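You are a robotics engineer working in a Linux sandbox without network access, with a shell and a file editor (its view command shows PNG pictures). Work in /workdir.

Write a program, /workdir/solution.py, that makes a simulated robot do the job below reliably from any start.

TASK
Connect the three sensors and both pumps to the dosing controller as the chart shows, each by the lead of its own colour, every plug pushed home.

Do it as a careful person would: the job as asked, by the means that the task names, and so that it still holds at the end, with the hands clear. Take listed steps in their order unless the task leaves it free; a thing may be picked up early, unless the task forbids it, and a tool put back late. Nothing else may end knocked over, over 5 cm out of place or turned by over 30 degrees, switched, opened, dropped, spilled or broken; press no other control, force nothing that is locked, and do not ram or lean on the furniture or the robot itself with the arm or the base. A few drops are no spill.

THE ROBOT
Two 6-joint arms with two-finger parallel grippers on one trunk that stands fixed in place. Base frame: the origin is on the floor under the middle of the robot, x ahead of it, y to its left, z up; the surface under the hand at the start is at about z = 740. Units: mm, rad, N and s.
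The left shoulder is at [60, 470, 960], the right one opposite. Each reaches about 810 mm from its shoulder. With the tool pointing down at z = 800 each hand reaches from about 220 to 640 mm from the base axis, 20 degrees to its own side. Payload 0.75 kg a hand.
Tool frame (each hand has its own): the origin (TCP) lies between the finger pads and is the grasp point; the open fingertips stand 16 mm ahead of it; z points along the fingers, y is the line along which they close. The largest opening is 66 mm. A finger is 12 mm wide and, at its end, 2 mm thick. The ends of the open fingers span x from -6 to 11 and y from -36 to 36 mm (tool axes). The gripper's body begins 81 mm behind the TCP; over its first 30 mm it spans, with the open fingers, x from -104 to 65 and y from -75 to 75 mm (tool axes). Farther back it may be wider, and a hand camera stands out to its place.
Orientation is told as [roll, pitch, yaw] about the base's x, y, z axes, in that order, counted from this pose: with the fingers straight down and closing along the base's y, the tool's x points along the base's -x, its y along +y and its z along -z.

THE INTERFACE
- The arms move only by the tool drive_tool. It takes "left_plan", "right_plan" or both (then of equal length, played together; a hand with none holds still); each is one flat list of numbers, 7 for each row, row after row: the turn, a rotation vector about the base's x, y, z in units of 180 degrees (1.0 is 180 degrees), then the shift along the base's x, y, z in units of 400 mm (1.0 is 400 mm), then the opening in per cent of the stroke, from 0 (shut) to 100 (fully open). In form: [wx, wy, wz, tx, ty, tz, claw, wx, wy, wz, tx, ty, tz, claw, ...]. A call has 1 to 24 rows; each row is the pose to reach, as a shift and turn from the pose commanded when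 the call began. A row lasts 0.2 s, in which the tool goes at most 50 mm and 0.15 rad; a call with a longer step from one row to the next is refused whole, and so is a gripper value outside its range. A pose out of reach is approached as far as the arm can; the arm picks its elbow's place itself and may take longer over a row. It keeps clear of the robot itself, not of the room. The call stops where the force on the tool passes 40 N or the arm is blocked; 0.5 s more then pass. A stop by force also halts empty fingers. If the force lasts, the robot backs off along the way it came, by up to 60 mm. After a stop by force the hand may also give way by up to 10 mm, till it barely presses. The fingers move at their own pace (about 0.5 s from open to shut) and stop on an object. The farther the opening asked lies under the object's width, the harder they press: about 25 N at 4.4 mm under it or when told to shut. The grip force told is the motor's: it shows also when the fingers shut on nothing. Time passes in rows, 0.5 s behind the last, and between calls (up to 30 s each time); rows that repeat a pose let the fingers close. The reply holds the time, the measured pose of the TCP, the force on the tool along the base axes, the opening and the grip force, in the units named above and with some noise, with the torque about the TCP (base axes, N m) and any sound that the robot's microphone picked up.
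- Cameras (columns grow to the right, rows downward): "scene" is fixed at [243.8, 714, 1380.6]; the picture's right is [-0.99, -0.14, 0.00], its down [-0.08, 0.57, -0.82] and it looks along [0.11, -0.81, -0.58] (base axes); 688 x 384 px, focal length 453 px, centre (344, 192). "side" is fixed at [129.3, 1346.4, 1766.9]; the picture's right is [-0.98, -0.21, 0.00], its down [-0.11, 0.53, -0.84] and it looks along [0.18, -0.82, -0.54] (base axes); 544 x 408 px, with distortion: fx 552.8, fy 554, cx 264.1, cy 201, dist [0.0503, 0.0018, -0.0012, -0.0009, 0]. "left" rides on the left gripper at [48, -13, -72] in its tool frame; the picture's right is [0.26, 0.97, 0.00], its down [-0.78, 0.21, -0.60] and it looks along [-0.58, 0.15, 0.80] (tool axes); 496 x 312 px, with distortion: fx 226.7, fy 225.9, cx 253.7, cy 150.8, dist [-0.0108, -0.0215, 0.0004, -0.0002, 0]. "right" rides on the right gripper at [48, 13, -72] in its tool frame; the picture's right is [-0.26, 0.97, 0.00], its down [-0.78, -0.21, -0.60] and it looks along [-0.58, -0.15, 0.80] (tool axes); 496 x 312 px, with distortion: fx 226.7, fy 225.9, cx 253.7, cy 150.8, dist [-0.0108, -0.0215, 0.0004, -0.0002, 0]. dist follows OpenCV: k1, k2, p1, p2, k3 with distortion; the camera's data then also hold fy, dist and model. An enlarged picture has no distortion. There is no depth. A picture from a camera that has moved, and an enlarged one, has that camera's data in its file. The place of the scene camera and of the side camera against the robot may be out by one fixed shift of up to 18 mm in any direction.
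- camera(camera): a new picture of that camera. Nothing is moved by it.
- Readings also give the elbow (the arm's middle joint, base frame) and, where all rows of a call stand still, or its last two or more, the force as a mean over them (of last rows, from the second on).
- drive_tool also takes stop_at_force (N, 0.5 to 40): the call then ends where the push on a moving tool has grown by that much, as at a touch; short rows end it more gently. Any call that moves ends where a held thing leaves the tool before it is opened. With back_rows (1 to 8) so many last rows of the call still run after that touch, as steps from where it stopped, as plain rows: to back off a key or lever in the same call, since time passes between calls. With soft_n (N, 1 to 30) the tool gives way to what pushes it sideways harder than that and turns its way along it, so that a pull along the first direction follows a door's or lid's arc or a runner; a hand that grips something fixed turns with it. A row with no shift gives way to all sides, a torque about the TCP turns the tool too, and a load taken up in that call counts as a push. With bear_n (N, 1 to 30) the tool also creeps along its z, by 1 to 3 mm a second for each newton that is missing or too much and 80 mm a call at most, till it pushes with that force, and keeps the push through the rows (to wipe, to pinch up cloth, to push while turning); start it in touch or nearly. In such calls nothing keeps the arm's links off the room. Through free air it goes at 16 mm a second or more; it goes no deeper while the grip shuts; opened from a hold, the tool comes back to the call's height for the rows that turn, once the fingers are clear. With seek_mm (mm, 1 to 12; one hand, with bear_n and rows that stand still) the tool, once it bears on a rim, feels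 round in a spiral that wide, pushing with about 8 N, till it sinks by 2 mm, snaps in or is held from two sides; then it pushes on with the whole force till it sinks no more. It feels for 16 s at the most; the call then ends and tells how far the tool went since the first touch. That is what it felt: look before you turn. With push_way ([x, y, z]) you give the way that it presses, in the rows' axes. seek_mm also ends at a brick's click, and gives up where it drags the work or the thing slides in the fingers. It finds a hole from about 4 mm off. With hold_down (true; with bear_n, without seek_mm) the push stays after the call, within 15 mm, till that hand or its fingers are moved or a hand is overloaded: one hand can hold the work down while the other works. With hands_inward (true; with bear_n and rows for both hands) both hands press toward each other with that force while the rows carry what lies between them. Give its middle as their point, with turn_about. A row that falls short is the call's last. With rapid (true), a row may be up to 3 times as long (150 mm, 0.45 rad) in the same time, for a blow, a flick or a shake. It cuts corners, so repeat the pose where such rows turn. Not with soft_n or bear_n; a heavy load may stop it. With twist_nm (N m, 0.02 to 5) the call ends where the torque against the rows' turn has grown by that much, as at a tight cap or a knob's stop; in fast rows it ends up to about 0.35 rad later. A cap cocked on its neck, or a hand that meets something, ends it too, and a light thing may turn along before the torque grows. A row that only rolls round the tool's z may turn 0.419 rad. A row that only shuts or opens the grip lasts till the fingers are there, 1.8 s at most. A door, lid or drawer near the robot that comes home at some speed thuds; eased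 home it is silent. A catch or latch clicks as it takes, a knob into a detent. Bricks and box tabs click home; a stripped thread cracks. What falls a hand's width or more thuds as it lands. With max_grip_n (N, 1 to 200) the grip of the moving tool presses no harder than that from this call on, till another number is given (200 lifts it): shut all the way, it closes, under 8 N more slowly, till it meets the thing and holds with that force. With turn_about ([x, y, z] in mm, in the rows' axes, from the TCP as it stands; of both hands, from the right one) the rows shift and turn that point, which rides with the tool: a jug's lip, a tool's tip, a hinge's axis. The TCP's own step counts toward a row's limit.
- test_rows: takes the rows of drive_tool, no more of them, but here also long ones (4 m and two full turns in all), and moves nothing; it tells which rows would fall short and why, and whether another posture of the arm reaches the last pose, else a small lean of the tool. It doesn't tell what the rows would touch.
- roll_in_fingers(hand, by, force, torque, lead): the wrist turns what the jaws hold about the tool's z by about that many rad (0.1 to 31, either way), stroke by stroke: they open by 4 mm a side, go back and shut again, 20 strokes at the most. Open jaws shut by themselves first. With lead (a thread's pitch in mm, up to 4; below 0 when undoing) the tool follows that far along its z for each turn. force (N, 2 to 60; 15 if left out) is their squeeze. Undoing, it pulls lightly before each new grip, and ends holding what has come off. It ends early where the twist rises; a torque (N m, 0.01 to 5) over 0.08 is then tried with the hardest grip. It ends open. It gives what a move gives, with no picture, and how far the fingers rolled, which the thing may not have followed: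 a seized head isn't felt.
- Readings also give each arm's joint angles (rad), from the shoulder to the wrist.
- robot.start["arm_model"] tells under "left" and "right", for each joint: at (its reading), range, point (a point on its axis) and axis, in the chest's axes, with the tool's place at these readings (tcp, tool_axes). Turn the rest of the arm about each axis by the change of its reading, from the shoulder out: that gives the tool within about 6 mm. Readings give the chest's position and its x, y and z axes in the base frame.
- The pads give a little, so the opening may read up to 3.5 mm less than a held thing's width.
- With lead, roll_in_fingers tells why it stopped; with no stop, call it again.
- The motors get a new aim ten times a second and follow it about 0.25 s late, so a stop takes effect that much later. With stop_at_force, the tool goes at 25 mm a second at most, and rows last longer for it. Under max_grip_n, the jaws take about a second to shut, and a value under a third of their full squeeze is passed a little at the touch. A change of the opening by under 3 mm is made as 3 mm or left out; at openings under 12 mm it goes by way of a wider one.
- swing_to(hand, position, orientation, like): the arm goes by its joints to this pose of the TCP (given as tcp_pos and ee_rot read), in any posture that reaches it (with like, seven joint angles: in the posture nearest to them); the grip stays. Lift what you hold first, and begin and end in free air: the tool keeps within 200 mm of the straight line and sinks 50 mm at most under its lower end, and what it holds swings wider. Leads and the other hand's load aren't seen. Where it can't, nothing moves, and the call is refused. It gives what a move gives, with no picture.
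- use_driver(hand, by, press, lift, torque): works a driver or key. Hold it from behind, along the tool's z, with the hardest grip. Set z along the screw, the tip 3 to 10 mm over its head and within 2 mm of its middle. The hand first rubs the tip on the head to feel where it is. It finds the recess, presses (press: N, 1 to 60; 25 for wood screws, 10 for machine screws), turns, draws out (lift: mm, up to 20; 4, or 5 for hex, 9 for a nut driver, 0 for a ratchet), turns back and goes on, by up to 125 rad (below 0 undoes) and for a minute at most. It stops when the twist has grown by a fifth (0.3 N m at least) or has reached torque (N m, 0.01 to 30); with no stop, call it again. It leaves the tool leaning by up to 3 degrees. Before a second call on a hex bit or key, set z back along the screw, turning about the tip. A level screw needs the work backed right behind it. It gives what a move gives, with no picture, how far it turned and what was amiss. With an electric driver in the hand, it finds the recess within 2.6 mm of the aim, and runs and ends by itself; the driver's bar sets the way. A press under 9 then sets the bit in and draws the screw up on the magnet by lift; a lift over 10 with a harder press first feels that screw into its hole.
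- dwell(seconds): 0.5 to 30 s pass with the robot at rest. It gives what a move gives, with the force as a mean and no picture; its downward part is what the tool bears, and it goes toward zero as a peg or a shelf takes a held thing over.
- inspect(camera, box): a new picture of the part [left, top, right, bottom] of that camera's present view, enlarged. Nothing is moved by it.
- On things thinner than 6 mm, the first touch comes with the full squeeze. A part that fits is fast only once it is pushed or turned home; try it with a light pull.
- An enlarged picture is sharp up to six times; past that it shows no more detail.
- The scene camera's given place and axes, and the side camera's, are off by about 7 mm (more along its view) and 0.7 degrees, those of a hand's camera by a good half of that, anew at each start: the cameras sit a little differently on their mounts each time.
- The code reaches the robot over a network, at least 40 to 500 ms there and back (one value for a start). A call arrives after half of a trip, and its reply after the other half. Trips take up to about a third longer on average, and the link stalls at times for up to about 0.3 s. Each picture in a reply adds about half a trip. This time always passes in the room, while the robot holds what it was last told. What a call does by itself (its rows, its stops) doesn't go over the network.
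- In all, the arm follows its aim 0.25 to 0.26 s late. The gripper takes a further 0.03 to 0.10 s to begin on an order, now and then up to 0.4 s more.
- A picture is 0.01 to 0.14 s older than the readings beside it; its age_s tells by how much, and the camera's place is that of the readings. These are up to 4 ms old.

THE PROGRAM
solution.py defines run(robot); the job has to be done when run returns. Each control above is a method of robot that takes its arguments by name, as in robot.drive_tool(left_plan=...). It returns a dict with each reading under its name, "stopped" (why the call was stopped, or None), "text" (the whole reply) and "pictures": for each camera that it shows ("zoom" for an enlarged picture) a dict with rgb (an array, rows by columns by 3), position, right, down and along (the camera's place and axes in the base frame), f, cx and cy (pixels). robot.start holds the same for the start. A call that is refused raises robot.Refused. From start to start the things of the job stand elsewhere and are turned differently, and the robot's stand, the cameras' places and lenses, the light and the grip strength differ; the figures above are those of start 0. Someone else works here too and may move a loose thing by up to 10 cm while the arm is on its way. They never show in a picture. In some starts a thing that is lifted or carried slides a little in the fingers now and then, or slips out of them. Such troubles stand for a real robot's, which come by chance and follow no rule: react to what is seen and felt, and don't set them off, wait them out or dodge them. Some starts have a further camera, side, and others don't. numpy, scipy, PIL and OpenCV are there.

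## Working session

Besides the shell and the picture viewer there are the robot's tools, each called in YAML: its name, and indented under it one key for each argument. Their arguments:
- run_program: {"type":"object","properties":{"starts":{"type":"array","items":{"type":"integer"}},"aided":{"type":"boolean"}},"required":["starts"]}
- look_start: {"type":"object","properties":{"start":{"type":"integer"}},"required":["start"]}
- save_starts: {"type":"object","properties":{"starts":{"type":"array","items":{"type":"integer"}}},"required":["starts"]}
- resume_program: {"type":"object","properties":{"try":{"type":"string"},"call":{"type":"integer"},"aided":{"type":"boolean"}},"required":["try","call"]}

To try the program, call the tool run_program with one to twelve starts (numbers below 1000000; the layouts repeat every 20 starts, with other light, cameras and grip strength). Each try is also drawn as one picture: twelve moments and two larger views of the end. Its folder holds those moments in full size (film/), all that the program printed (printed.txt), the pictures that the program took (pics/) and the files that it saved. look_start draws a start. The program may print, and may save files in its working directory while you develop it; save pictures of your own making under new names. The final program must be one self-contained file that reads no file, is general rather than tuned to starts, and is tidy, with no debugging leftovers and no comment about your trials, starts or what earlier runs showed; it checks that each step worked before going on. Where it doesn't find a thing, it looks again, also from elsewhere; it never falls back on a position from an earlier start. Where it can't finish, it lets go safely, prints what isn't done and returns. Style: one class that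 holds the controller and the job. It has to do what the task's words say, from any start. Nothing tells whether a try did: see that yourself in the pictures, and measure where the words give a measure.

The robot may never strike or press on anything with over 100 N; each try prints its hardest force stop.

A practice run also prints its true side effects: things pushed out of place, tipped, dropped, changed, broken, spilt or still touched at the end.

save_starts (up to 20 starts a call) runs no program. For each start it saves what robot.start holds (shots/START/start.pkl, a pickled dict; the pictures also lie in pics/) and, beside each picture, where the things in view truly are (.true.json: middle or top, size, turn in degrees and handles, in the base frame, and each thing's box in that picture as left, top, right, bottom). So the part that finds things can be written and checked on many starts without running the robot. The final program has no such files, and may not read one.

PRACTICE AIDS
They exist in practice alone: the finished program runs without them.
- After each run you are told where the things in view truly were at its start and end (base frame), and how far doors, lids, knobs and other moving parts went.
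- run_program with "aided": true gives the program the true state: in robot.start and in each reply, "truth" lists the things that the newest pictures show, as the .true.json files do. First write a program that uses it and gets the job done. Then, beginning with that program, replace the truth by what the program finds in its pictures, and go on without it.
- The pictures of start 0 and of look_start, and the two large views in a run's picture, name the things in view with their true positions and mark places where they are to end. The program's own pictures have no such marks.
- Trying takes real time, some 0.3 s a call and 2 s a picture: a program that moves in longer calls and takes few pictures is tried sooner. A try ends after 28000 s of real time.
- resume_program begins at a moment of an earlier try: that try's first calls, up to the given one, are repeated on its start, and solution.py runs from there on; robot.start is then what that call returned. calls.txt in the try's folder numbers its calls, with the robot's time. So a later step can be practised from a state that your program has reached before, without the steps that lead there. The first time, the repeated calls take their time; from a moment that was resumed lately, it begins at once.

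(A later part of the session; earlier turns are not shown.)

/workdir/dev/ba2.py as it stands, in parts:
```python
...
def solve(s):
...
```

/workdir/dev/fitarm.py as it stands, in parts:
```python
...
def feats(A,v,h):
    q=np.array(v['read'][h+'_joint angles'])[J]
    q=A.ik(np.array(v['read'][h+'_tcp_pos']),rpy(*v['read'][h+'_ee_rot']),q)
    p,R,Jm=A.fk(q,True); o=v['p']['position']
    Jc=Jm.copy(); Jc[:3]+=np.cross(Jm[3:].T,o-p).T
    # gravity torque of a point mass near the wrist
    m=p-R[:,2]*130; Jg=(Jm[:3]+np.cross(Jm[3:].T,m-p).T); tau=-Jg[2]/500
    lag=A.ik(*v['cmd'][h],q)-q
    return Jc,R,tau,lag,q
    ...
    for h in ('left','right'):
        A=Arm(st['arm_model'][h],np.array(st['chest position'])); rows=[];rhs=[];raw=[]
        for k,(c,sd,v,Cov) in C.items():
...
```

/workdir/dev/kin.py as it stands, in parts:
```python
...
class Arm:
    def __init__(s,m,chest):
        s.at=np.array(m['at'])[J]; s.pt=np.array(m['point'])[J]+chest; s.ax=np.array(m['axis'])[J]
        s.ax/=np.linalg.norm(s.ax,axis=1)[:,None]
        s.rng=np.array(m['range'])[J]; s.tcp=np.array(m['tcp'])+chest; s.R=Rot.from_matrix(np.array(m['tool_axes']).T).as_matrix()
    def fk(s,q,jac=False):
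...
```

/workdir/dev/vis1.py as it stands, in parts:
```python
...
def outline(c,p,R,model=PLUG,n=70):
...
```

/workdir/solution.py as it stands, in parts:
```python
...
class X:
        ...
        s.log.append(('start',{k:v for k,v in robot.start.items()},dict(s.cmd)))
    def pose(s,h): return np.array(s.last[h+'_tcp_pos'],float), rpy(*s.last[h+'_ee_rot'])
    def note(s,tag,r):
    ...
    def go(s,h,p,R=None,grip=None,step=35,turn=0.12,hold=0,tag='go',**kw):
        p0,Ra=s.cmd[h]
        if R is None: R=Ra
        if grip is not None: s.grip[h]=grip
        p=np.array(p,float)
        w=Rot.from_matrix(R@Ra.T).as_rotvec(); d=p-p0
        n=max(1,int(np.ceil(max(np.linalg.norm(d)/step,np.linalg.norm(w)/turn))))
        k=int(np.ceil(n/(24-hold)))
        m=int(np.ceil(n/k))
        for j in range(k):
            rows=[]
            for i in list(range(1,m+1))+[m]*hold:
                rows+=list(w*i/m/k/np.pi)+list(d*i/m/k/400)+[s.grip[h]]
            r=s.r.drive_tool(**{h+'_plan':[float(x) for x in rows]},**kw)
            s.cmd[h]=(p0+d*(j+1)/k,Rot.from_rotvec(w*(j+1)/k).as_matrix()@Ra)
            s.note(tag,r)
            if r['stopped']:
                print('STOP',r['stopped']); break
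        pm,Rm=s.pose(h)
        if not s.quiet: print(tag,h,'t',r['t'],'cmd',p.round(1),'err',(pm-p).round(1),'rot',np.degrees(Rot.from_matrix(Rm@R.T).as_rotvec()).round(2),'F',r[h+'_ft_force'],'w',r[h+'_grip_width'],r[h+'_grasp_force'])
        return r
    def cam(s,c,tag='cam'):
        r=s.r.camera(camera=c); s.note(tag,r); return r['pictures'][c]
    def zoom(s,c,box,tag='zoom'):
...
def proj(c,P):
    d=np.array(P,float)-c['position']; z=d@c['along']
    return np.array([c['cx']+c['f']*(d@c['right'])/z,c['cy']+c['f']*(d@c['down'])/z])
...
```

View /workdir/dev/m.png

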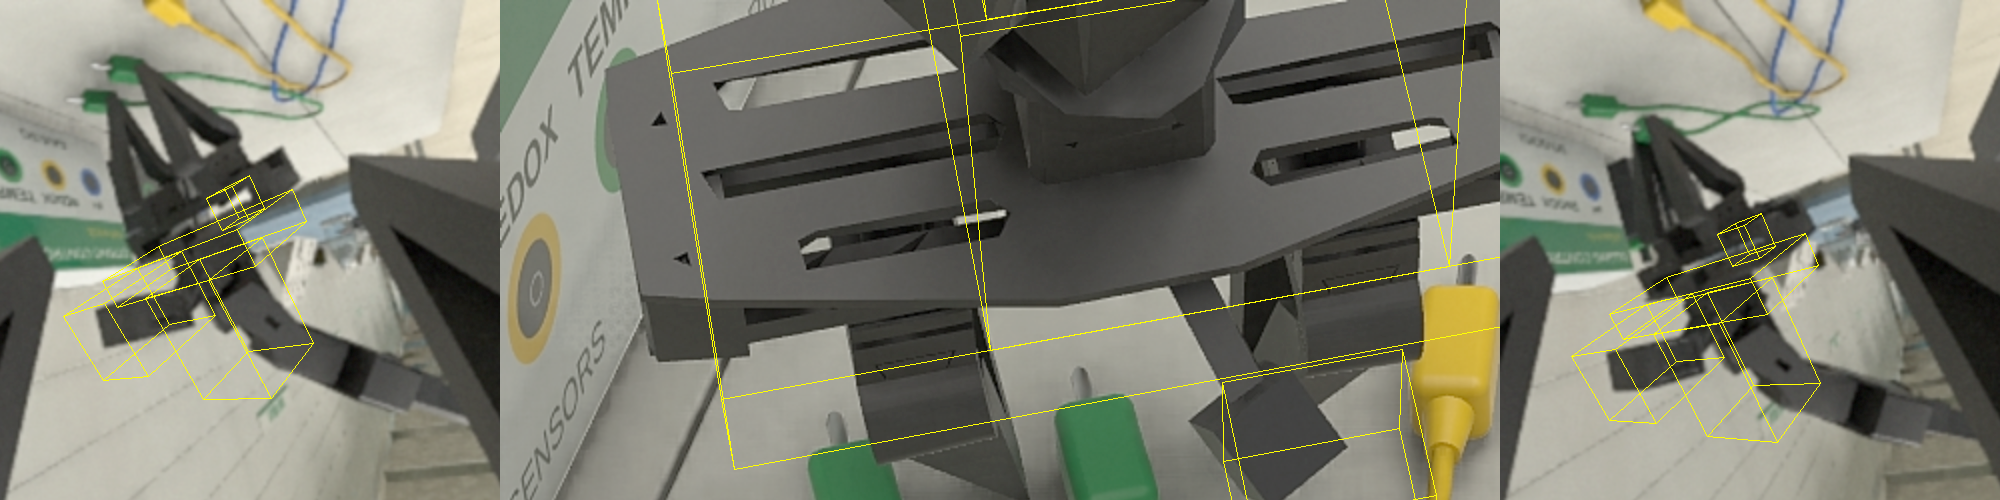

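View /workdir/dev/m2.png

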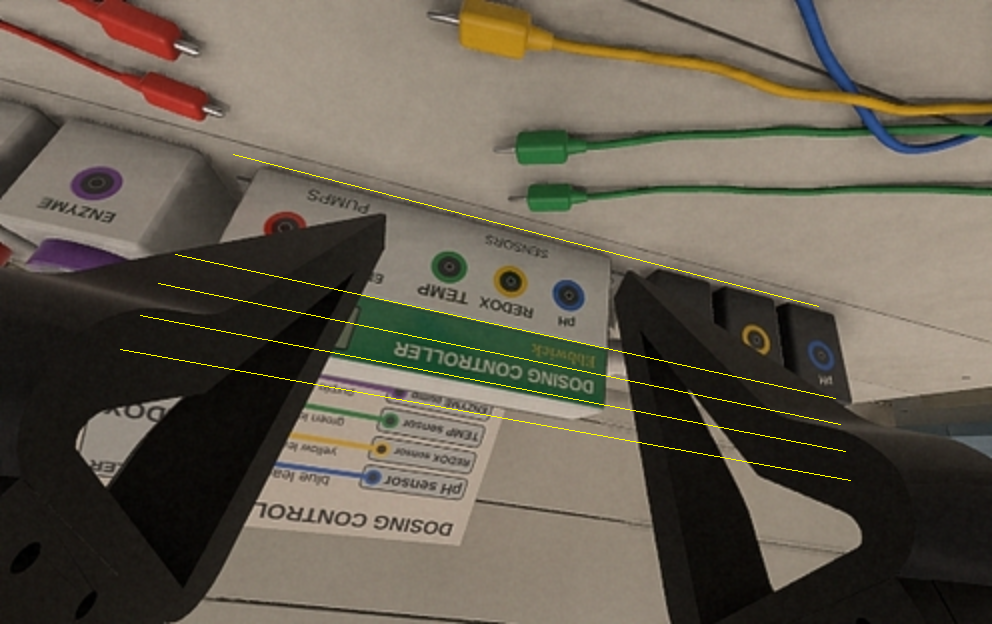

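```bash
mkdir -p /workdir/src; cd /workdir; cat > src/a_head.py <<'EOF'
"""Connects the three sensors and both pumps to the dosing controller.

The hand cameras are the only eyes.  The row of coloured socket rings serves to find the
devices and to calibrate each arm; plugs are found, on the table and between the fingers, by
fitting their outline.  Poses are 4 x 4 matrices in the base frame; units are mm, rad and N.
"""
import itertools
from types import SimpleNamespace as Record

import cv2
import numpy as np

DEG = np.pi / 180
X, Y, Z = np.eye(3)
TABLE = 740.0

# The leads, by the chart: hue, the device that each one serves, and the length of its pins.
HUE = {"blue": 222, "yellow": 46, "green": 139, "purple": 269, "red": 3}
DEVICE = {"blue": "pH sensor", "yellow": "REDOX sensor", "green": "TEMP sensor",
          "purple": "ENZYME pump", "red": "ACID pump"}
PIN = {"blue": 14.0, "yellow": 14.0, "green": 14.0, "purple": 10.0, "red": 10.0}

# The sockets in the frame of their row (x into the devices, y to the left along the row).
SOCKETS = {("blue", "device"): 315.0, ("yellow", "device"): 252.0, ("green", "device"): 189.0,
           ("blue", "controller"): 90.0, ("yellow", "controller"): 45.0,
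           ("green", "controller"): 0.0, ("purple", "controller"): -60.0,
           ("red", "controller"): -110.0, ("purple", "device"): -220.0, ("red", "device"): -315.0}
SOCKET_HEIGHT = 45.0
DEVICE_TOP = 75.0
RING_RADIUS, RING_OUTER = 10.2, 12.3

# A plug in its own frame (x toward the pin, origin in the middle of its square body).
HALF_LENGTH, HALF_WIDTH, ROUNDING, BOOT = 13.0, 6.85, 2.4, 12.0

# The hand in the tool frame.
FINGERS_DOWN = np.diag([-1.0, 1.0, -1.0, 1.0])
STROKE = 66.0
TIP_CORNER = (8.6, 15.5)
JOINTS = [0, 1, 3, 4, 5, 6]
SIDE = {"left": 1, "right": -1}


# ---------------------------------------------------------------- geometry

def rotation(vector):
    return cv2.Rodrigues(np.asarray(vector, float).reshape(3, 1))[0]


def rotation_vector(matrix):
    skew = np.array([matrix[2, 1] - matrix[1, 2], matrix[0, 2] - matrix[2, 0],
                     matrix[1, 0] - matrix[0, 1]]) / 2
    sine = np.linalg.norm(skew)
    return skew * np.arctan2(sine, (np.trace(matrix) - 1) / 2) / max(sine, 1e-12)


def pose(position=(0, 0, 0), roll=0.0, pitch=0.0, yaw=0.0):
    result = np.eye(4)
    result[:3, :3] = rotation(Z * yaw) @ rotation(Y * pitch) @ rotation(X * roll)
    result[:3, 3] = position
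    return result


def inverse(frame):
    return np.linalg.inv(frame)


def carried(frame, points):
    return np.asarray(points, float) @ frame[:3, :3].T + frame[:3, 3]


def nudged(frame, change):
    """The frame shifted, and turned about its own origin, by six numbers in the outer axes."""
    result = frame.copy()
    result[:3, 3] += change[:3]
    result[:3, :3] = rotation(change[3:]) @ frame[:3, :3]
    return result


def change_between(start, end):
    return np.r_[end[:3, 3] - start[:3, 3], rotation_vector(end[:3, :3] @ start[:3, :3].T)]


def raised(frame, height):
    return pose(Z * height) @ frame


def heading(frame):
    return np.arctan2(frame[1, 0], frame[0, 0])


def wrapped(angle):
    return (angle + np.pi) % (2 * np.pi) - np.pi


def angle_about(axis, start, end):
    return np.arctan2(np.linalg.det([axis, start, end]), start @ end - (axis @ start) * (axis @ end))


def grid(xs, ys, zs):
    return np.array(list(itertools.product(xs, ys, zs)), float)


def forward(arm, joints):
    """The tool's pose at these joint angles."""
    chain = np.eye(4)
    for axis, point, turn in zip(arm.axes, arm.points, joints - arm.at):
        link = np.eye(4)
        link[:3, :3] = rotation(axis * turn)
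        link[:3, 3] = point - link[:3, :3] @ point
        chain = chain @ link
    return chain @ arm.home


def backward(arm, tool):
    """The joint angles for a pose, in the arm's starting posture; None if out of reach."""
    axes, (_, shoulder, elbow, _, wrist, _) = arm.axes, arm.points
    moved = tool @ inverse(arm.home)
    upper, fore, goal = elbow - shoulder, wrist - elbow, carried(moved, wrist) - shoulder
    cosine = (goal @ goal - upper @ upper - fore @ fore) / (2 * np.sqrt((upper @ upper) * (fore @ fore)))
    if abs(cosine) > 1:
        return None
    turns = np.zeros(6)
    turns[0] = angle_about(axes[0], wrist - shoulder, goal)
    bend = angle_about(axes[2], upper, fore)
    turns[2] = np.sign(bend) * np.arccos(cosine) - bend
    swing, fold = rotation(axes[0] * turns[0]), rotation(axes[2] * turns[2])
    turns[1] = angle_about(axes[1], upper + fold @ fore, swing.T @ goal)
    rest = (swing @ rotation(axes[1] * turns[1]) @ fold).T @ moved[:3, :3]
    aim = rest @ axes[5]
    bend = angle_about(axes[4], axes[3], axes[5])
    turns[4] = np.sign(bend) * np.arccos(np.clip(aim @ axes[3], -1, 1)) - bend
    nod = rotation(axes[4] * turns[4])
    turns[3] = angle_about(axes[3], nod @ axes[5], aim)
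    turns[5] = angle_about(axes[5], axes[4], (rotation(axes[3] * turns[3]) @ nod).T @ rest @ axes[4])
    return wrapped(arm.at + turns)


def jacobian(function, values, step=1e-5):
    """How the pose that the function gives changes with each of the values."""
    here = function(values)
    return np.array([change_between(here, function(values + d)) / step
                     for d in np.eye(len(values)) * step]).T


# ---------------------------------------------------------------- pictures

def white_of(rgb):
    pixels = rgb.reshape(-1, 3)[::7].astype(float)
    bright = pixels.max(1)
    grey = bright - pixels.min(1) < 0.3 * bright
    return np.median(pixels[grey & (bright >= np.percentile(bright[grey], 55))], 0)


def tint(image, colour):
    """How much of the colour each white-balanced pixel has, and whether it is of that hue."""
    a = image[..., 0] - (image[..., 1] + image[..., 2]) / 2
    b = 0.866 * (image[..., 1] - image[..., 2])
    cosine, sine = np.cos(HUE[colour] * DEG), np.sin(HUE[colour] * DEG)
    amount = a * cosine + b * sine
    return amount, (np.abs(b * cosine - a * sine) < 0.36 * amount) & (amount > 0.05)


def coloured(image, colour, saturation=0.27):
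    amount, of_hue = tint(image, colour)
    return of_hue & (amount > saturation * image.max(-1))


def project(view, points):
    local = (np.asarray(points, float) - view.camera[:3, 3]) @ view.camera[:3, :3]
    return view.centre + view.f * local[..., :2] / np.maximum(local[..., 2:], 1.0)


def rays(view, pixels):
    """Directions through the pixels, scaled to unit depth."""
    flat = (np.asarray(pixels, float) - view.centre) / view.f
    return flat @ view.camera[:3, :2].T + view.camera[:3, 2]


def scale_at(view, point):
    """Pixels to a millimetre."""
    return view.f / max((point - view.camera[:3, 3]) @ view.camera[:3, 2], 1.0)


def in_picture(view, pixels, margin=2):
    size = np.array(view.image.shape[1::-1])
    return np.all((pixels >= margin) & (pixels < size - 1 - margin), axis=-1)


def sampled(image, pixels):
    pixels = np.clip(pixels, -1e4, 1e4).astype(np.float32)
    return cv2.remap(image, pixels[..., 0], pixels[..., 1], cv2.INTER_LINEAR,
                     borderMode=cv2.BORDER_REPLICATE)


def edge_slopes(view, points, normals, pivot):
    """How far points move along their picture normals as they are shifted or turned about a pivot."""
    offsets = points - view.camera[:3, 3]
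    depth = (offsets @ view.camera[:3, 2])[:, None]
    across = normals @ view.camera[:3, :2].T
    slope = view.f / depth * (across - (across * offsets).sum(1, keepdims=True) / depth * view.camera[:3, 2])
    return np.c_[slope, np.cross(points - pivot, slope)]


def robust_step(slopes, errors, information, drift, tolerance, noise):
    """The change that best explains the errors, given a prior; far outliers count for little."""
    step = np.zeros(len(drift))
    for width in np.array([4, 2, 1, 1]) * tolerance:
        weights = 1 / (1 + ((errors - slopes @ step) / width) ** 2) ** 2 / noise ** 2
        total = slopes.T @ (slopes * weights[:, None]) + information
        step = np.linalg.solve(total, slopes.T @ (weights * errors) - information @ drift)
    return step, total


def whole_rings(view):
    """Coloured rings with a dark middle, as (colour, pixel, place judged from the size)."""
    found = []
    for colour in HUE:
        mask = coloured(view.image, colour, 0.25).astype(np.uint8)
        contours, tree = cv2.findContours(mask, cv2.RETR_CCOMP, cv2.CHAIN_APPROX_NONE)
        for index, hole in enumerate(contours):
            if tree[0, index, 3] < 0 or len(hole) < 10:
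                continue
            rim = contours[tree[0, index, 3]]
            area = cv2.contourArea(rim)
            pixel, diameters, _ = cv2.fitEllipse(rim)
            if (min(diameters) < 7 or not 0.15 < cv2.contourArea(hole) / area < 0.8
                    or abs(np.pi * diameters[0] * diameters[1] / 4 / area - 1) > 0.06
                    or sampled(view.image, np.array([[pixel]])).mean() > 0.6):
                continue
            depth = 2 * RING_OUTER * view.f / max(diameters)
            found.append((colour, np.array(pixel), view.camera[:3, 3] + rays(view, pixel) * depth))
    return found


def ring_arcs(view, colour, socket, reach):
    """Where the middle of a ring's band is seen: (points of the ring, picture normals, pixels)."""
    angles = np.linspace(0, 2 * np.pi, 48, endpoint=False)
    spokes = np.c_[0 * angles, np.cos(angles), np.sin(angles)]
    step = 0.125
    radii = RING_RADIUS + np.arange(-reach - 3, reach + 3, step)
    pixels = project(view, carried(socket, spokes[:, None] * radii[None, :, None]))
    profiles = sampled(view.image, pixels)
    amounts, good = tint(profiles, colour)[0], coloured(profiles, colour, 0.2)
    near = np.abs(radii - RING_RADIUS) < reach
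    hits = []
    for spoke, amount, usable in zip(spokes, amounts, good & near & in_picture(view, pixels).all(1)[:, None]):
        if not usable.any():
            continue
        peak = np.argmax(amount * usable)
        low = np.nonzero(amount < amount[peak] / 2)[0]
        if not (low < peak).any() or not (low > peak).any():
            continue
        first, last = low[low < peak][-1], low[low > peak][0]
        inner = radii[first] + step * (amount[peak] / 2 - amount[first]) / (amount[first + 1] - amount[first])
        outer = radii[last] - step * (amount[peak] / 2 - amount[last]) / (amount[last - 1] - amount[last])
        if 2.6 < outer - inner < 4.4 + 2.5 / scale_at(view, socket[:3, 3]):
            hits.append(np.r_[spoke, (inner + outer) / 2])
    if len(hits) < 6:
        return np.zeros((0, 3)), np.zeros((0, 2)), np.zeros((0, 2))
    spokes, radii = np.array(hits)[:, :3], np.array(hits)[:, 3:]
    points = carried(socket, spokes * RING_RADIUS)
    along = project(view, carried(socket, spokes * RING_RADIUS + 0.1 * np.cross(X, spokes))) - project(view, points)
    normals = along[:, ::-1] * [1, -1] / np.linalg.norm(along, axis=1, keepdims=True)
    return points, normals, project(view, carried(socket, spokes * radii))


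def plug_parts():
    """Surface points of a plug's convex parts: body, boot and the start of the cord."""
    a, b = np.meshgrid(*[np.linspace(0, np.pi / 2, 6)] * 2)
    corner = np.stack([np.cos(a) * np.cos(b), np.sin(a) * np.cos(b), np.sin(b)], -1).reshape(-1, 3)
    corner = (corner - 1) * ROUNDING + [HALF_LENGTH, HALF_WIDTH, HALF_WIDTH]
    angles = np.linspace(0, 2 * np.pi, 24, endpoint=False)

    def circle(behind, radius):
        return np.c_[0 * angles - HALF_LENGTH - behind, radius * np.cos(angles), radius * np.sin(angles)]

    return [np.vstack([corner * signs for signs in grid(*[(1, -1)] * 3)]),
            np.vstack([circle(0, 4.8), circle(BOOT, 3.2)]),
            np.vstack([circle(BOOT, 2.6), circle(BOOT + 8, 3.0)])]


PLUG_PARTS = plug_parts()


def plug_outline(view, plug, count=70):
    """Points on the outline of a plug's body and boot, and their outward picture normals."""
    pixels = [project(view, carried(plug, part)).astype(np.float32) for part in PLUG_PARTS]
    hulls = [cv2.convexHull(p, returnPoints=False)[:, 0] for p in pixels]
    polygons = [p[hull] for p, hull in zip(pixels, hulls)]
    step = max(cv2.arcLength(polygons[0], True) / count, 0.05)
    points, normals = [], []
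    for part in (0, 1):
        corners = PLUG_PARTS[part][hulls[part]]
        sides = np.roll(polygons[part], -1, 0) - polygons[part]
        lengths = np.linalg.norm(sides, axis=1) + 1e-9
        ends = np.cumsum(lengths)
        marks = np.arange(step / 2, ends[-1], step)
        side = np.searchsorted(ends, marks)
        share = (1 - (ends[side] - marks) / lengths[side])[:, None]
        free = np.array([all(cv2.pointPolygonTest(polygons[other], (float(u), float(v)), True) < -step / 2
                             for other in range(3) if other != part)
                         for u, v in polygons[part][side] + sides[side] * share], bool)
        points.append((corners[side] * (1 - share) + np.roll(corners, -1, 0)[side] * share)[free])
        normals.append((sides[side, ::-1] * [1, -1] / lengths[side, None])[free])
    return carried(plug, np.vstack(points)), np.vstack(normals)


def colour_edges(view, colour, pixels, normals, reach):
    """How far along each normal the colour ends, and whether such an edge is there."""
    half = 5
    offsets = np.arange(-2 * reach - half - 2, 2 * reach + half + 3) / 2
    profiles = sampled(view.image, pixels[:, None] + normals[:, None] * offsets[None, :, None])
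    inside = coloured(profiles, colour)
    ends = (inside[:, :-1] & ~inside[:, 1:])[:, half:-half]
    end = np.where(ends, np.abs(offsets[half:-half - 1]), 1e9).argmin(1)
    rows = np.arange(len(pixels))
    window = profiles[rows[:, None], end[:, None] + np.arange(2 * half + 2)]
    contrast = window[:, 0] - window[:, -1]
    axis = contrast - 0.75 * contrast.mean(1, keepdims=True)
    shares = ((window - window[:, -1:]) * axis[:, None]).sum(2) / np.maximum((contrast * axis).sum(1), 1e-6)[:, None]
    found = offsets[end] + (np.clip(shares, 0, 1).sum(1) - 0.5) / 2
    valid = (ends[rows, end] & inside[rows, end] & ~inside[rows, end + 2 * half + 1]
             & in_picture(view, pixels + normals * found[:, None]))
    return found, valid


def fit_plug(view, colour, guess, spread, plug=None):
    """A plug's pose from its outline, and the share of the outline that agrees with it.

    The spread tells how far it may be from the guess, along and about its own axes.
    """
    axes = np.kron(np.eye(2), guess[:3, :3])
    information = axes @ np.diag(np.array(spread, float) ** -2) @ axes.T
    plug = guess if plug is None else plug
    for reach in (5, 3, 2, 1.2, 0.8, 0.8):
        scale = scale_at(view, plug[:3, 3])
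        if not 0.2 < scale < 25:
            return guess, 0.0
        points, normals = plug_outline(view, plug)
        errors, valid = colour_edges(view, colour, project(view, points), normals, max(2, int(reach * scale + 1)))
        slopes = edge_slopes(view, points, normals, plug[:3, 3])
        tolerance = max(0.5, reach * scale / 4)
        step, _ = robust_step(slopes[valid], errors[valid], information, change_between(guess, plug),
                              tolerance, 2 * tolerance)
        plug = nudged(plug, step)
    return plug, np.mean(valid & (np.abs(errors - slopes @ step) < max(0.8, 0.35 * scale)))


def outline_match(view, mask, plug, shifts, band=1.8):
    """For each shift of a plug, the share of its outline with colour inside and none outside."""
    points, normals = plug_outline(view, plug, 30)
    pixels = project(view, points[None] + shifts[:, None])
    normals = normals * band * scale_at(view, plug[:3, 3])
    return np.mean(sampled(mask, pixels - normals) * (1 - sampled(mask, pixels + normals)), axis=1)


def lying_plugs(view, colour, wanted):
    """The plugs of a colour that lie on the table at places that `wanted` accepts."""
    mask = coloured(view.image, colour, 0.3)
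    thickness = cv2.distanceTransform(mask.astype(np.uint8), cv2.DIST_L2, 5)
    rows, columns = np.nonzero((thickness >= cv2.dilate(thickness, np.ones((5, 5)))) & (thickness > 2))
    directions = rays(view, np.c_[columns, rows])
    depths = (TABLE + 7 - view.camera[2, 3]) / np.minimum(directions[:, 2], -0.05)
    places = view.camera[:3, 3] + directions * depths[:, None]
    radii = (thickness[rows, columns] - 0.5) * depths / view.f
    mask, tried, found = mask.astype(np.float32), [], []
    for index in np.argsort(-radii):
        place = places[index]
        if (not 4.3 < radii[index] < 15 or directions[index, 2] > -0.25 or not wanted(place)
                or any(np.linalg.norm(place - other) < 14 for other in tried)):
            continue
        tried.append(place)
        guesses = []
        for yaw in np.arange(24) * 15 * DEG:
            shifts = grid((-6, -3, 0, 3, 6), (-2, 0, 2), (0,)) @ rotation(Z * yaw).T
            match = outline_match(view, mask, pose(place, yaw=yaw), shifts)
            guesses.append((match.max(), yaw, place + shifts[match.argmax()]))
        guesses.sort(key=lambda guess: -guess[0])
        opposite = next(g for g in guesses if abs(wrapped(g[1] - guesses[0][1])) > 100 * DEG)
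        fits = [fit_plug(view, colour, pose(at, yaw=yaw), (8, 8, 3, 0.08, 0.08, 0.3))
                for match, yaw, at in (guesses[0], opposite) if match > 0.35]
        if fits:
            plug, quality = max(fits, key=lambda fit: fit[1])
            if quality > 0.45 and all(np.linalg.norm(plug[:3, 3] - other.pose[:3, 3]) > 12 for other in found):
                found.append(Record(colour=colour, pose=plug, quality=quality,
                                    scale=scale_at(view, plug[:3, 3])))
    return found


def fingertip_rays(views):
    """Directions, in the camera's axes, to the corners of both fingertips, which stay dark in all views."""
    dark = np.all([(v.image.max(2) < 0.55) & (np.ptp(v.image, axis=2) < 0.13) for v in views], axis=0)
    dark = cv2.morphologyEx(dark.astype(np.uint8), cv2.MORPH_OPEN,
                            cv2.getStructuringElement(cv2.MORPH_ELLIPSE, (5, 5)))
    labels = cv2.connectedComponents(dark)[1]
    view, corners = views[0], []
    for side, border in ((-1, labels[:, :5]), (1, labels[:, -5:])):
        if not border.any():
            return None
        rows, columns = np.nonzero(labels == np.bincount(border[border > 0]).argmax())
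        x, y, z = (rays(view, np.c_[columns, rows]) @ view.tool[:3, :3]).T
        best = np.argmax(np.arctan2(x, z) - 0.5 * side * y / np.hypot(x, z))
        corners.append(np.array([x[best], y[best], z[best]]))
    return corners


EOF
cat > src/b_core.py <<'EOF'
class Trouble(Exception):
    """A step that did not work."""


class Wiring:
    """The controller of both arms, and the job."""

    # Unknowns of one arm: joint offsets, joint sag, the camera's shift and turn on its mount.
    ARM_SPREAD = np.r_[np.array([1.2, 1, 1, 2, 2, 2, 0.01, 0.5, 0.5, 0.7, 0.7, 0.01]) * DEG,
                       [5.0] * 3, [0.4 * DEG] * 3]
    ROW_SPREAD = np.array([100, 100, 1.5, 8 * DEG])
    VIEW_SPREAD = np.r_[[0.8] * 3, [0.2 * DEG] * 3]
    FRICTION = np.array([5, 14, 9, 7, 6, 9]) * 1e-3

    def __init__(self, robot):
        self.robot = robot
        self.reply = robot.start
        self.arms = {name: self.new_arm(name, index) for index, name in enumerate(SIDE)}
        self.unknowns = np.zeros(40)
        self.covariance = np.diag(np.r_[self.ARM_SPREAD, self.ARM_SPREAD, self.ROW_SPREAD] ** 2)
        self.row_found = False
        self.plugged = set()

    def new_arm(self, name, index):
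        start = self.robot.start
        model, chest = start["arm_model"][name], np.array(start["chest position"])
        axes = np.array(model["axis"], float)[JOINTS]
        home = pose(chest + model["tcp"])
        left, _, right = np.linalg.svd(np.array(model["tool_axes"]).T)
        home[:3, :3] = left @ right
        arm = Record(name=name, side=SIDE[name], slots=slice(18 * index, 18 * index + 18), home=home,
                     at=np.array(model["at"])[JOINTS], limits=np.array(model["range"])[JOINTS],
                     points=np.array(model["point"])[JOINTS] + chest,
                     axes=axes / np.linalg.norm(axes, axis=1, keepdims=True),
                     white=white_of(start["pictures"][name]["rgb"]),
                     opening=STROKE, parked=False, held=None)
        arm.mount = inverse(self.read_pose(arm)) @ self.camera_pose(start["pictures"][name])
        arm.joints = backward(arm, self.read_pose(arm))
        arm.command = arm.joints.copy()
        arm.lag = np.c_[np.zeros(6), self.FRICTION]
        arm.lag_covariance = np.array([np.diag([0.02, 0.5 * f]) ** 2 for f in self.FRICTION])
        return arm

    # ------------------------------------------------------------ where things truly are

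    def read_pose(self, arm):
        return pose(self.reply[arm.name + "_tcp_pos"], *self.reply[arm.name + "_ee_rot"]) @ FINGERS_DOWN

    @staticmethod
    def camera_pose(picture):
        camera = pose(picture["position"])
        left, _, right = np.linalg.svd(np.c_[picture["right"], picture["down"], picture["along"]])
        camera[:3, :3] = left @ right
        return camera

    def load(self, arm, joints):
        """The lever of the hand's weight about each joint, in half metres."""
        weight = pose((0, 0, -130))
        return -jacobian(lambda q: forward(arm, q) @ weight, joints)[2] / 500

    def joint_errors(self, arm, load, unknowns):
        own = unknowns[arm.slots]
        return own[:6] + own[6:12] * load

    def true_tool(self, arm, joints=None):
        joints = arm.joints if joints is None else joints
        return forward(arm, joints + self.joint_errors(arm, self.load(arm, joints), self.unknowns))

    def joints_for(self, arm, tool):
        """What the joints read when the tool is truly at this pose."""
        joints = backward(arm, tool)
        if joints is None:
            raise Trouble("a pose is out of reach")
        return joints - self.joint_errors(arm, self.load(arm, joints), self.unknowns)

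    def true_mount(self, arm, unknowns):
        return nudged(arm.mount, unknowns[arm.slots][12:])

    def row(self, unknowns=None):
        x, y, z, yaw = (self.unknowns if unknowns is None else unknowns)[36:40]
        return pose((x, y, TABLE + SOCKET_HEIGHT + z), yaw=yaw)

    def socket(self, key):
        return self.row() @ pose(Y * SOCKETS[key])

    def look(self, arm, box=None):
        """A picture from a hand's camera, of the whole view or of a box in it."""
        height, width = self.robot.start["pictures"][arm.name]["rgb"].shape[:2]
        box = [0, 0, width, height] if box is None else box
        picture = self.robot.inspect(camera=arm.name, box=[float(edge) for edge in box])["pictures"]["zoom"]
        joints = backward(arm, self.camera_pose(picture) @ inverse(arm.mount))
        view = Record(arm=arm, image=(picture["rgb"] / arm.white).astype(np.float32), f=picture["f"],
                      centre=np.array([picture["cx"], picture["cy"]]),
                      joints=arm.joints if joints is None else joints)
        self.place_view(view, self.true_tool(arm, view.joints))
        return view

    def place_view(self, view, tool):
        view.tool = tool
        view.camera = tool @ self.true_mount(view.arm, self.unknowns)

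    def look_at(self, arm, point, zoom):
        """An enlarged picture round a point that is given in the tool frame."""
        start = self.robot.start["pictures"][arm.name]
        size = np.array(start["rgb"].shape[1::-1], float)
        lens = Record(camera=self.true_mount(arm, self.unknowns), f=start["f"],
                      centre=np.array([start["cx"], start["cy"]]))
        corner = np.clip(project(lens, point) - size / zoom / 2, 0, size - size / zoom)
        return self.look(arm, np.r_[corner, corner + size / zoom])

    def calibrate_mount(self, arm, views):
        """Finds where the camera sits on the hand from where it sees the open fingertips."""
        corners = fingertip_rays(views)
        if corners is None:
            return False
        width = self.reply[arm.name + "_grip_width"]
        slopes, errors = [], []
        for side, ray in zip((-1, 1), corners):
            across = np.linalg.svd(ray[None])[2][1:]
            slopes.append(across)
            errors.append(across @ ([TIP_CORNER[0], side * width / 2, TIP_CORNER[1]] - arm.mount[:3, 3]))
        slopes, errors = np.vstack(slopes), np.concatenate(errors)
        shift = np.linalg.lstsq(slopes, errors, rcond=None)[0]
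        if np.abs(slopes @ shift - errors).max() > 1.0 or np.linalg.norm(shift) > 20:
            return False
        slots = np.arange(12, 15) + arm.slots.start
        self.unknowns[slots] = shift
        self.covariance[slots, slots] = 0.7 ** 2
        return True

    def match_rings(self, view):
        """Whole rings in the view, as (socket, pixel); the first time, this also places the row."""
        rings = [ring for ring in whole_rings(view) if abs(ring[2][2] - TABLE - SOCKET_HEIGHT) < 40]

        def matches(row, gate):
            pairs = {}
            for (colour, pixel, place), key in itertools.product(rings, SOCKETS):
                gap = np.linalg.norm(carried(row, Y * SOCKETS[key]) - place)
                if key[0] == colour and gap < pairs.get(key, (gate,))[0]:
                    pairs[key] = (gap, pixel)
            return pairs

        if self.row_found:
            return {key: pixel for key, (_, pixel) in matches(self.row(), 45).items()}
        best = (0, None, {})
        for (colour, _, place), key, yaw in itertools.product(rings, SOCKETS, np.arange(-30, 31, 3) * DEG):
            if key[0] == colour:
                row = pose(place, yaw=yaw) @ pose(-Y * SOCKETS[key])
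                pairs = matches(row, 22)
                score = sum(1 - gap / 44 for gap, _ in pairs.values())
                if score > best[0]:
                    best = (score, row, pairs)
        _, row, pairs = best
        if len(pairs) < 4:
            return {}
        self.unknowns[[36, 37, 39]] = row[0, 3], row[1, 3], heading(row)
        self.row_found = True
        return {key: pixel for key, (_, pixel) in pairs.items()}

    def sight_rings(self, view, rough=False, learn=True):
        """Fits the view to the socket rings in it, and tells how many points of each it saw.

        With learn, the arm's calibration and the place of the row are updated as well.
        """
        centres = self.match_rings(view) if rough else {}
        if not self.row_found or (rough and not centres):
            return {}
        arm, load = view.arm, self.load(view.arm, view.joints)

        def camera_in_row(state):
            tool = forward(arm, view.joints + self.joint_errors(arm, load, state))
            return nudged(inverse(self.row(state)) @ tool @ self.true_mount(arm, state), state[40:])

        prior = np.r_[self.unknowns, np.zeros(6)]
        information = np.diag(np.r_[np.zeros(40), self.VIEW_SPREAD ** -2])
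        information[:40, :40] = np.linalg.inv(self.covariance)
        state, seen, total = prior.copy(), {}, information
        chain = jacobian(camera_in_row, state)
        local = Record(**vars(view))
        for reach in [0, 0] * rough + [4.0, 2.0, 1.2]:
            local.camera = camera_in_row(state)
            if reach:
                sockets = {key: pose(Y * y) for key, y in SOCKETS.items()
                           if in_picture(local, project(local, Y * y), -60) and scale_at(local, Y * y) > 0.7}
                arcs = {key: ring_arcs(local, key[0], socket, reach) for key, socket in sockets.items()}
            else:
                arcs = {key: (np.tile(Y * SOCKETS[key], (2, 1)), np.eye(2), np.tile(pixel, (2, 1)))
                        for key, pixel in centres.items()}
            seen = {key: len(arc[0]) for key, arc in arcs.items() if len(arc[0])}
            if not seen:
                return {}
            points, normals, pixels = (np.vstack(part) for part in zip(*arcs.values()))
            errors = ((pixels - project(local, points)) * normals).sum(1)
            slopes = -edge_slopes(local, points, normals, local.camera[:3, 3]) @ chain
            scale = scale_at(local, points.mean(0))
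            tolerance = max(0.6, reach * scale / 4) if reach else 30.0
            step, total = robust_step(slopes, errors, information, state - prior, tolerance, 0.6 + 0.15 * scale)
            state += step
        if np.median(np.abs(errors - slopes @ step)) > 0.4 + 0.15 * scale:
            return {}
        if learn:
            self.unknowns, self.covariance = state[:40], np.linalg.inv(total)[:40, :40]
        self.place_view(view, self.row() @ camera_in_row(state) @ inverse(self.true_mount(arm, self.unknowns)))
        return seen

    # ------------------------------------------------------------ moving

    def drive(self, arm, path, **options):
        """Sends commanded poses as rows of one call, and keeps track of where the command ends."""
        start = forward(arm, arm.command)
        rows = []
        for tool in path:
            change = change_between(start, tool)
            rows += [*change[3:] / np.pi, *change[:3] / 400, 100 * arm.opening / STROKE]
        self.reply = self.robot.drive_tool(**{arm.name + "_plan": [float(x) for x in rows]}, **options)
        arm.parked = False
        joints = backward(arm, self.read_pose(arm))
        arm.joints = np.array(self.reply[arm.name + "_joint angles"])[JOINTS] if joints is None else joints
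        command = backward(arm, path[-1])
        if self.reply["stopped"] or command is None:
            command = arm.joints + arm.lag[:, 0]
            arm.lag_covariance[:, 0, 0] += 0.02 ** 2
        arm.command = command
        return not self.reply["stopped"]

    def path_to(self, arm, command, stride):
        """Poses on a straight line to a command; the tool turns as the joints would turn it."""
        start, end = forward(arm, arm.command), forward(arm, command)
        count = max(1, int(np.ceil(np.linalg.norm(end[:3, 3] - start[:3, 3]) / stride)))
        while True:
            path = []
            for share in np.arange(1, count + 1) / count:
                swung = forward(arm, arm.command + (command - arm.command) * share)
                straight = swung.copy()
                straight[:3, 3] = start[:3, 3] + (end[:3, 3] - start[:3, 3]) * share
                joints = backward(arm, straight)
                path.append(straight if joints is not None and joints[2] > 0.35 else swung)
            steps = np.array([change_between(a, b) for a, b in zip([start] + path, path)])
            if np.linalg.norm(steps[:, 3:], axis=1).max() < 0.13 and np.linalg.norm(steps[:, :3], axis=1).max() < 48:
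                return path
            count += 1 + count // 8

    def learn_lag(self, arm, before, asked):
        """Updates, for each joint, the middle and the width of the band in which friction holds it."""
        moved, lag = arm.joints - before, arm.command - arm.joints
        distance = np.linalg.norm(moved)
        for joint in range(6):
            arm.lag_covariance[joint] += np.diag([(0.001 + 0.015 * distance) ** 2, (0.0003 + 0.002 * distance) ** 2])
            slope = np.array([1.0, np.sign(asked[joint])])
            surprise = lag[joint] - slope @ arm.lag[joint]
            if slope[1] and (moved[joint] * slope[1] > 0.003 or surprise * slope[1] > 0):
                spread = arm.lag_covariance[joint] @ slope
                gain = spread / (slope @ spread + 0.001 ** 2)
                arm.lag[joint] += gain * surprise
                arm.lag_covariance[joint] -= np.outer(gain, spread)
        arm.lag[:, 1] = np.clip(arm.lag[:, 1], 0.2 * self.FRICTION, 3 * self.FRICTION)

    def command_for(self, arm, joints):
        """The command that brings the joints to these angles against their friction."""
        asked = joints - arm.joints
        asked[np.abs(asked) < 0.0007] = 0
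        middle, width = arm.lag.T
        resting = np.clip(arm.command, joints + middle - 0.6 * width, joints + middle + 0.6 * width)
        return np.where(asked == 0, resting, joints + middle + np.sign(asked) * width), asked

    def move(self, arm, tool, stride=35.0, settle=1):
        """Takes the tool to a true pose in one go, through free air."""
        before = arm.joints
        command, asked = self.command_for(arm, self.joints_for(arm, tool))
        path = self.path_to(arm, command, stride)
        path += path[-1:] * settle
        for first in range(0, len(path), 21):
            if not self.drive(arm, path[first:first + 21]):
                raise Trouble("the arm was stopped: " + str(self.reply["stopped"]))
        self.learn_lag(arm, before, asked)

    def miss(self, arm, tool):
        return tool[:3, 3] - self.true_tool(arm)[:3, 3]

    def servo(self, arm, tool, tolerance, stride=35.0, tries=4):
        """Moves to a true pose, and again until the tool is within the tolerance of it."""
        for _ in range(tries):
            self.move(arm, tool, stride)
            if np.linalg.norm(self.miss(arm, tool)) < tolerance:
                break

    def set_opening(self, arm, opening):
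        arm.opening = opening
        self.drive(arm, [forward(arm, arm.command)] * 3)
        return self.reply[arm.name + "_grip_width"]

EOF
cat > dev/debug.py <<'EOF'

# ================================================================ development hooks
import pickle, time, copy
np.set_printoptions(suppress=True, precision=1, linewidth=200)
LOG = []; _T0 = time.time(); _OUT = open("dbg.txt", "w")
def dbg(*a):
    print(*a, file=_OUT, flush=True)
def _wrap(name, after):
    old = getattr(Wiring, name)
    def new(self, *a, **k):
        r = old(self, *a, **k); after(self, r, *a, **k); return r
    setattr(Wiring, name, new)
def _look(self, view, arm, box=None):
    view.n = len(LOG); view.t = self.reply.get("t"); view.call = self.robot._n; view.truth = self.reply.get("truth")
    view.unknowns = self.unknowns.copy(); LOG.append(view)
_wrap("look", _look)
def _rings(self, seen, view, **k):
    d = change_between(self.true_tool(view.arm, view.joints), view.tool); view.seen = seen; view.unknowns = self.unknowns.copy()
    dbg(f"  rings v{view.n}", {k[0][:2] + k[1][0]: v for k, v in seen.items()}, "local", d[:3], d[3:] / DEG, "row", self.unknowns[36:39], round(self.unknowns[39] / DEG, 2))
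_wrap("sight_rings", _rings)
def _move(self, r, arm, tool, *a, **k):
    d = change_between(tool, self.true_tool(arm))
    dbg(f"  move {arm.name} c{self.robot._n} t{self.reply['t']} to", tool[:3, 3], "err", d[:3], d[3:] / DEG, "F", self.reply[arm.name + "_ft_force"], "lag", (arm.lag[:3] * 1000).round().astype(int).tolist())
_wrap("move", _move)
def _drive(self, r, arm, path, **k):
    extra = [l for l in self.reply["text"].split("\n") if not l.startswith(("t:", "left", "right", "chest"))]
    if extra: dbg(f"  !! c{self.robot._n} t{self.reply['t']}", extra)
_wrap("drive", _drive)
def save(job):
    out = []
    for v in LOG:
        d = dict(vars(v)); d["rgb"] = np.clip(v.image * v.arm.white + 0.5, 0, 255).astype(np.uint8); d["white"] = v.arm.white; d["arm"] = v.arm.name; del d["image"]; out.append(d)
    pickle.dump(dict(views=out, start={k: v for k, v in job.robot.start.items()}, unknowns=job.unknowns), open("log.pkl", "wb"))
    dbg("wall", time.time() - _T0, "cpu", time.process_time())
EOF
cat > dev/e4.py <<'EOF'
def toolpose(p,roll=0,tilt=0,yaw=0): return pose(p,roll=0,pitch=0,yaw=yaw*DEG)@pose(roll=roll*DEG)@pose(pitch=-tilt*DEG)@FINGERS_DOWN
def grasp_in_plug(tilt):
    t=tilt*DEG; T=pose(pitch=-t)@FINGERS_DOWN
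    h=1+16*np.cos(t)+8.6*np.sin(t)-7
    T[:3,3]=(-1.5+2.5*np.cos(t)-10*np.sin(t),0,h); return T
def calib(j,arm):
    s=arm.side; vs=[]
    for p in ((300,200*s,900),(280,100*s,920)):
        j.move(arm,toolpose(p)); vs.append(j.look_at(arm,(8,0,15),2.0))
    dbg('mount',j.calibrate_mount(arm,vs),j.unknowns[arm.slots][12:15])
    for p,r,t,y in (((340,30,870),0,25,0),((350,200,850),20,25,10),((360,100,850),0,15,-40),((370,60,830),-20,30,15)):
        j.move(arm,toolpose((p[0],p[1]*s,p[2]),r*s,t,y*s)); v=j.look_at(arm,(0,0,0),1.2); j.sight_rings(v,rough=True)
    dbg('unknowns',j.unknowns[arm.slots][:12]/DEG,j.unknowns[arm.slots][12:15],j.unknowns[arm.slots][15:]/DEG)
def pick(j,arm,col,plug,tilt):
    G=grasp_in_plug(tilt); arm.opening=30
    j.move(arm,raised(plug@G,90)); j.move(arm,raised(plug@G,40))
    v=j.look_at(arm,carried(inverse(j.true_tool(arm)),plug[:3,3]),1.8)
    F=lying_plugs(v,col,lambda p:np.linalg.norm(p-plug[:3,3])<20); dbg('near',[(f.pose[:3,3],round(heading(f.pose)/DEG,1),f.quality) for f in F])
    plug=pose(np.r_[F[0].pose[:2,3],747],yaw=heading(F[0].pose))
    j.servo(arm,raised(plug@G,16),1.5); j.servo(arm,plug@G,1.5,stride=8,tries=2)
    dbg('width',j.set_opening(arm,0))
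    j.move(arm,raised(plug@G,60),stride=15); arm.held=inverse(G); measure(j,arm,col)
def measure(j,arm,col,zoom=3.0,rings=False):
    v=j.look_at(arm,carried(arm.held,(2,0,0)),zoom)
    if rings: j.sight_rings(v,learn=False)
    p,q=fit_plug(v,col,v.tool@arm.held,(4,1,3,.04,.12,.04)); v.plug=p
    new=inverse(v.tool)@p; d=inverse(arm.held)@new
    dbg(f'held v{v.n} q{q:.2f} change',d[:3,3],rotation_vector(d[:3,:3])/DEG); arm.held=new; return v
def report(j,arm,key,tag):
    d=inverse(j.socket(key))@j.true_tool(arm)@arm.held@pose(X*(13+PIN[key[0]]))
    tr=[t for t in j.reply.get('truth',[]) if t['name']==key[0]+' plug' and t['centre'][2]>765]
    dbg(tag,'tip',d[:3,3],'ang',rotation_vector(d[:3,:3])/DEG,'F',j.reply[arm.name+'_ft_force'],'w',j.reply[arm.name+'_grip_width'],[(t['centre'],t['tilt']) for t in tr])
def run(robot):
    j=Wiring(robot)
    try:
        L,R=j.arms['left'],j.arms['right']
        j.move(R,toolpose((250,-380,1000)))
        calib(j,L)
        j.move(L,toolpose((290,80,960))); v=j.look(L)
        F=lying_plugs(v,'green',lambda p:p[0]<520); dbg([(f.pose[:3,3],round(heading(f.pose)/DEG,1),f.quality) for f in F])
        f=min(F,key=lambda f:f.pose[0,3]); plug=pose(np.r_[f.pose[:2,3],747],yaw=heading(f.pose))
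        pick(j,L,'green',plug,22)
        key=('green','device')
        def at(x,y=0,z=0): return j.socket(key)@pose((x-27,y,z))@inverse(L.held)
        j.move(L,at(-40,0,30),stride=20); v=j.look_at(L,(0,0,15),1.5); j.sight_rings(v); measure(j,L,'green')
        j.servo(L,at(-28),2)
        for x in (-20,-12,-6): j.move(L,at(x)); report(j,L,key,f'x{x}')
        v=measure(j,L,'green',rings=True); d=inverse(j.socket(key))@v.plug@pose(X*27); dbg('seen tip',d[:3,3],rotation_vector(d[:3,:3])/DEG)
        fix=d[:3,3]-(inverse(j.socket(key))@j.true_tool(L,v.joints)@L.held@pose(X*27))[:3,3]
        j.move(L,at(-2,-fix[1],-fix[2])); report(j,L,key,'x-2')
        v=measure(j,L,'green',rings=True); d=inverse(j.socket(key))@v.plug@pose(X*27); dbg('seen tip',d[:3,3],rotation_vector(d[:3,:3])/DEG)
        for x in (1,4,7,10,13,16,19,22,25,28):
            c,_=j.command_for(L,j.joints_for(L,at(x,-fix[1],-fix[2])))
            j.drive(L,[forward(L,c)]*3); report(j,L,key,f'push{x}')
            if x in (7,16,28): v=measure(j,L,'green',rings=True); d=inverse(j.socket(key))@v.plug@pose(X*27); dbg('seen tip',d[:3,3],rotation_vector(d[:3,:3])/DEG)
        j.move(L,j.true_tool(L)); j.set_opening(L,28); j.move(L,pose((-30,0,50))@j.true_tool(L)); j.look(L)
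    finally: save(j)
EOF
cat src/a_head.py src/b_core.py dev/debug.py dev/e4.py > solution.py; python3 - <<'EOF'
import pickle,os
os.chdir('/tmp'); exec(open('/workdir/solution.py').read())
class R: start=pickle.load(open('/workdir/shots/0/start.pkl','rb'))
j=Wiring(R)
for a in j.arms.values():
    print(a.joints-a.at, a.mount[:3,3])
    for _ in range(3):
        q=a.at+np.random.randn(6)*.3; print(np.abs(backward(a,forward(a,q))-q).max())
    print(j.load(a,a.joints)*10)
EOF
```

```text
[ 0. -0.  0. -0. -0. -0.] [ 47.2 -13.9 -72.4]
3.5950010670138255e-05
2.5948598186165128e-05
5.79616509814862e-05
[-0.   8.1  5.9  0.  -0.  -0. ]
[ 0.  0. -0. -0.  0.  0.] [ 48.4  12.5 -72.9]
2.245980790382962e-05
0.0002007455128073543
1.3308322976968157e-05
[-0.   9.2  6.  -0.  -0.   0. ]
```

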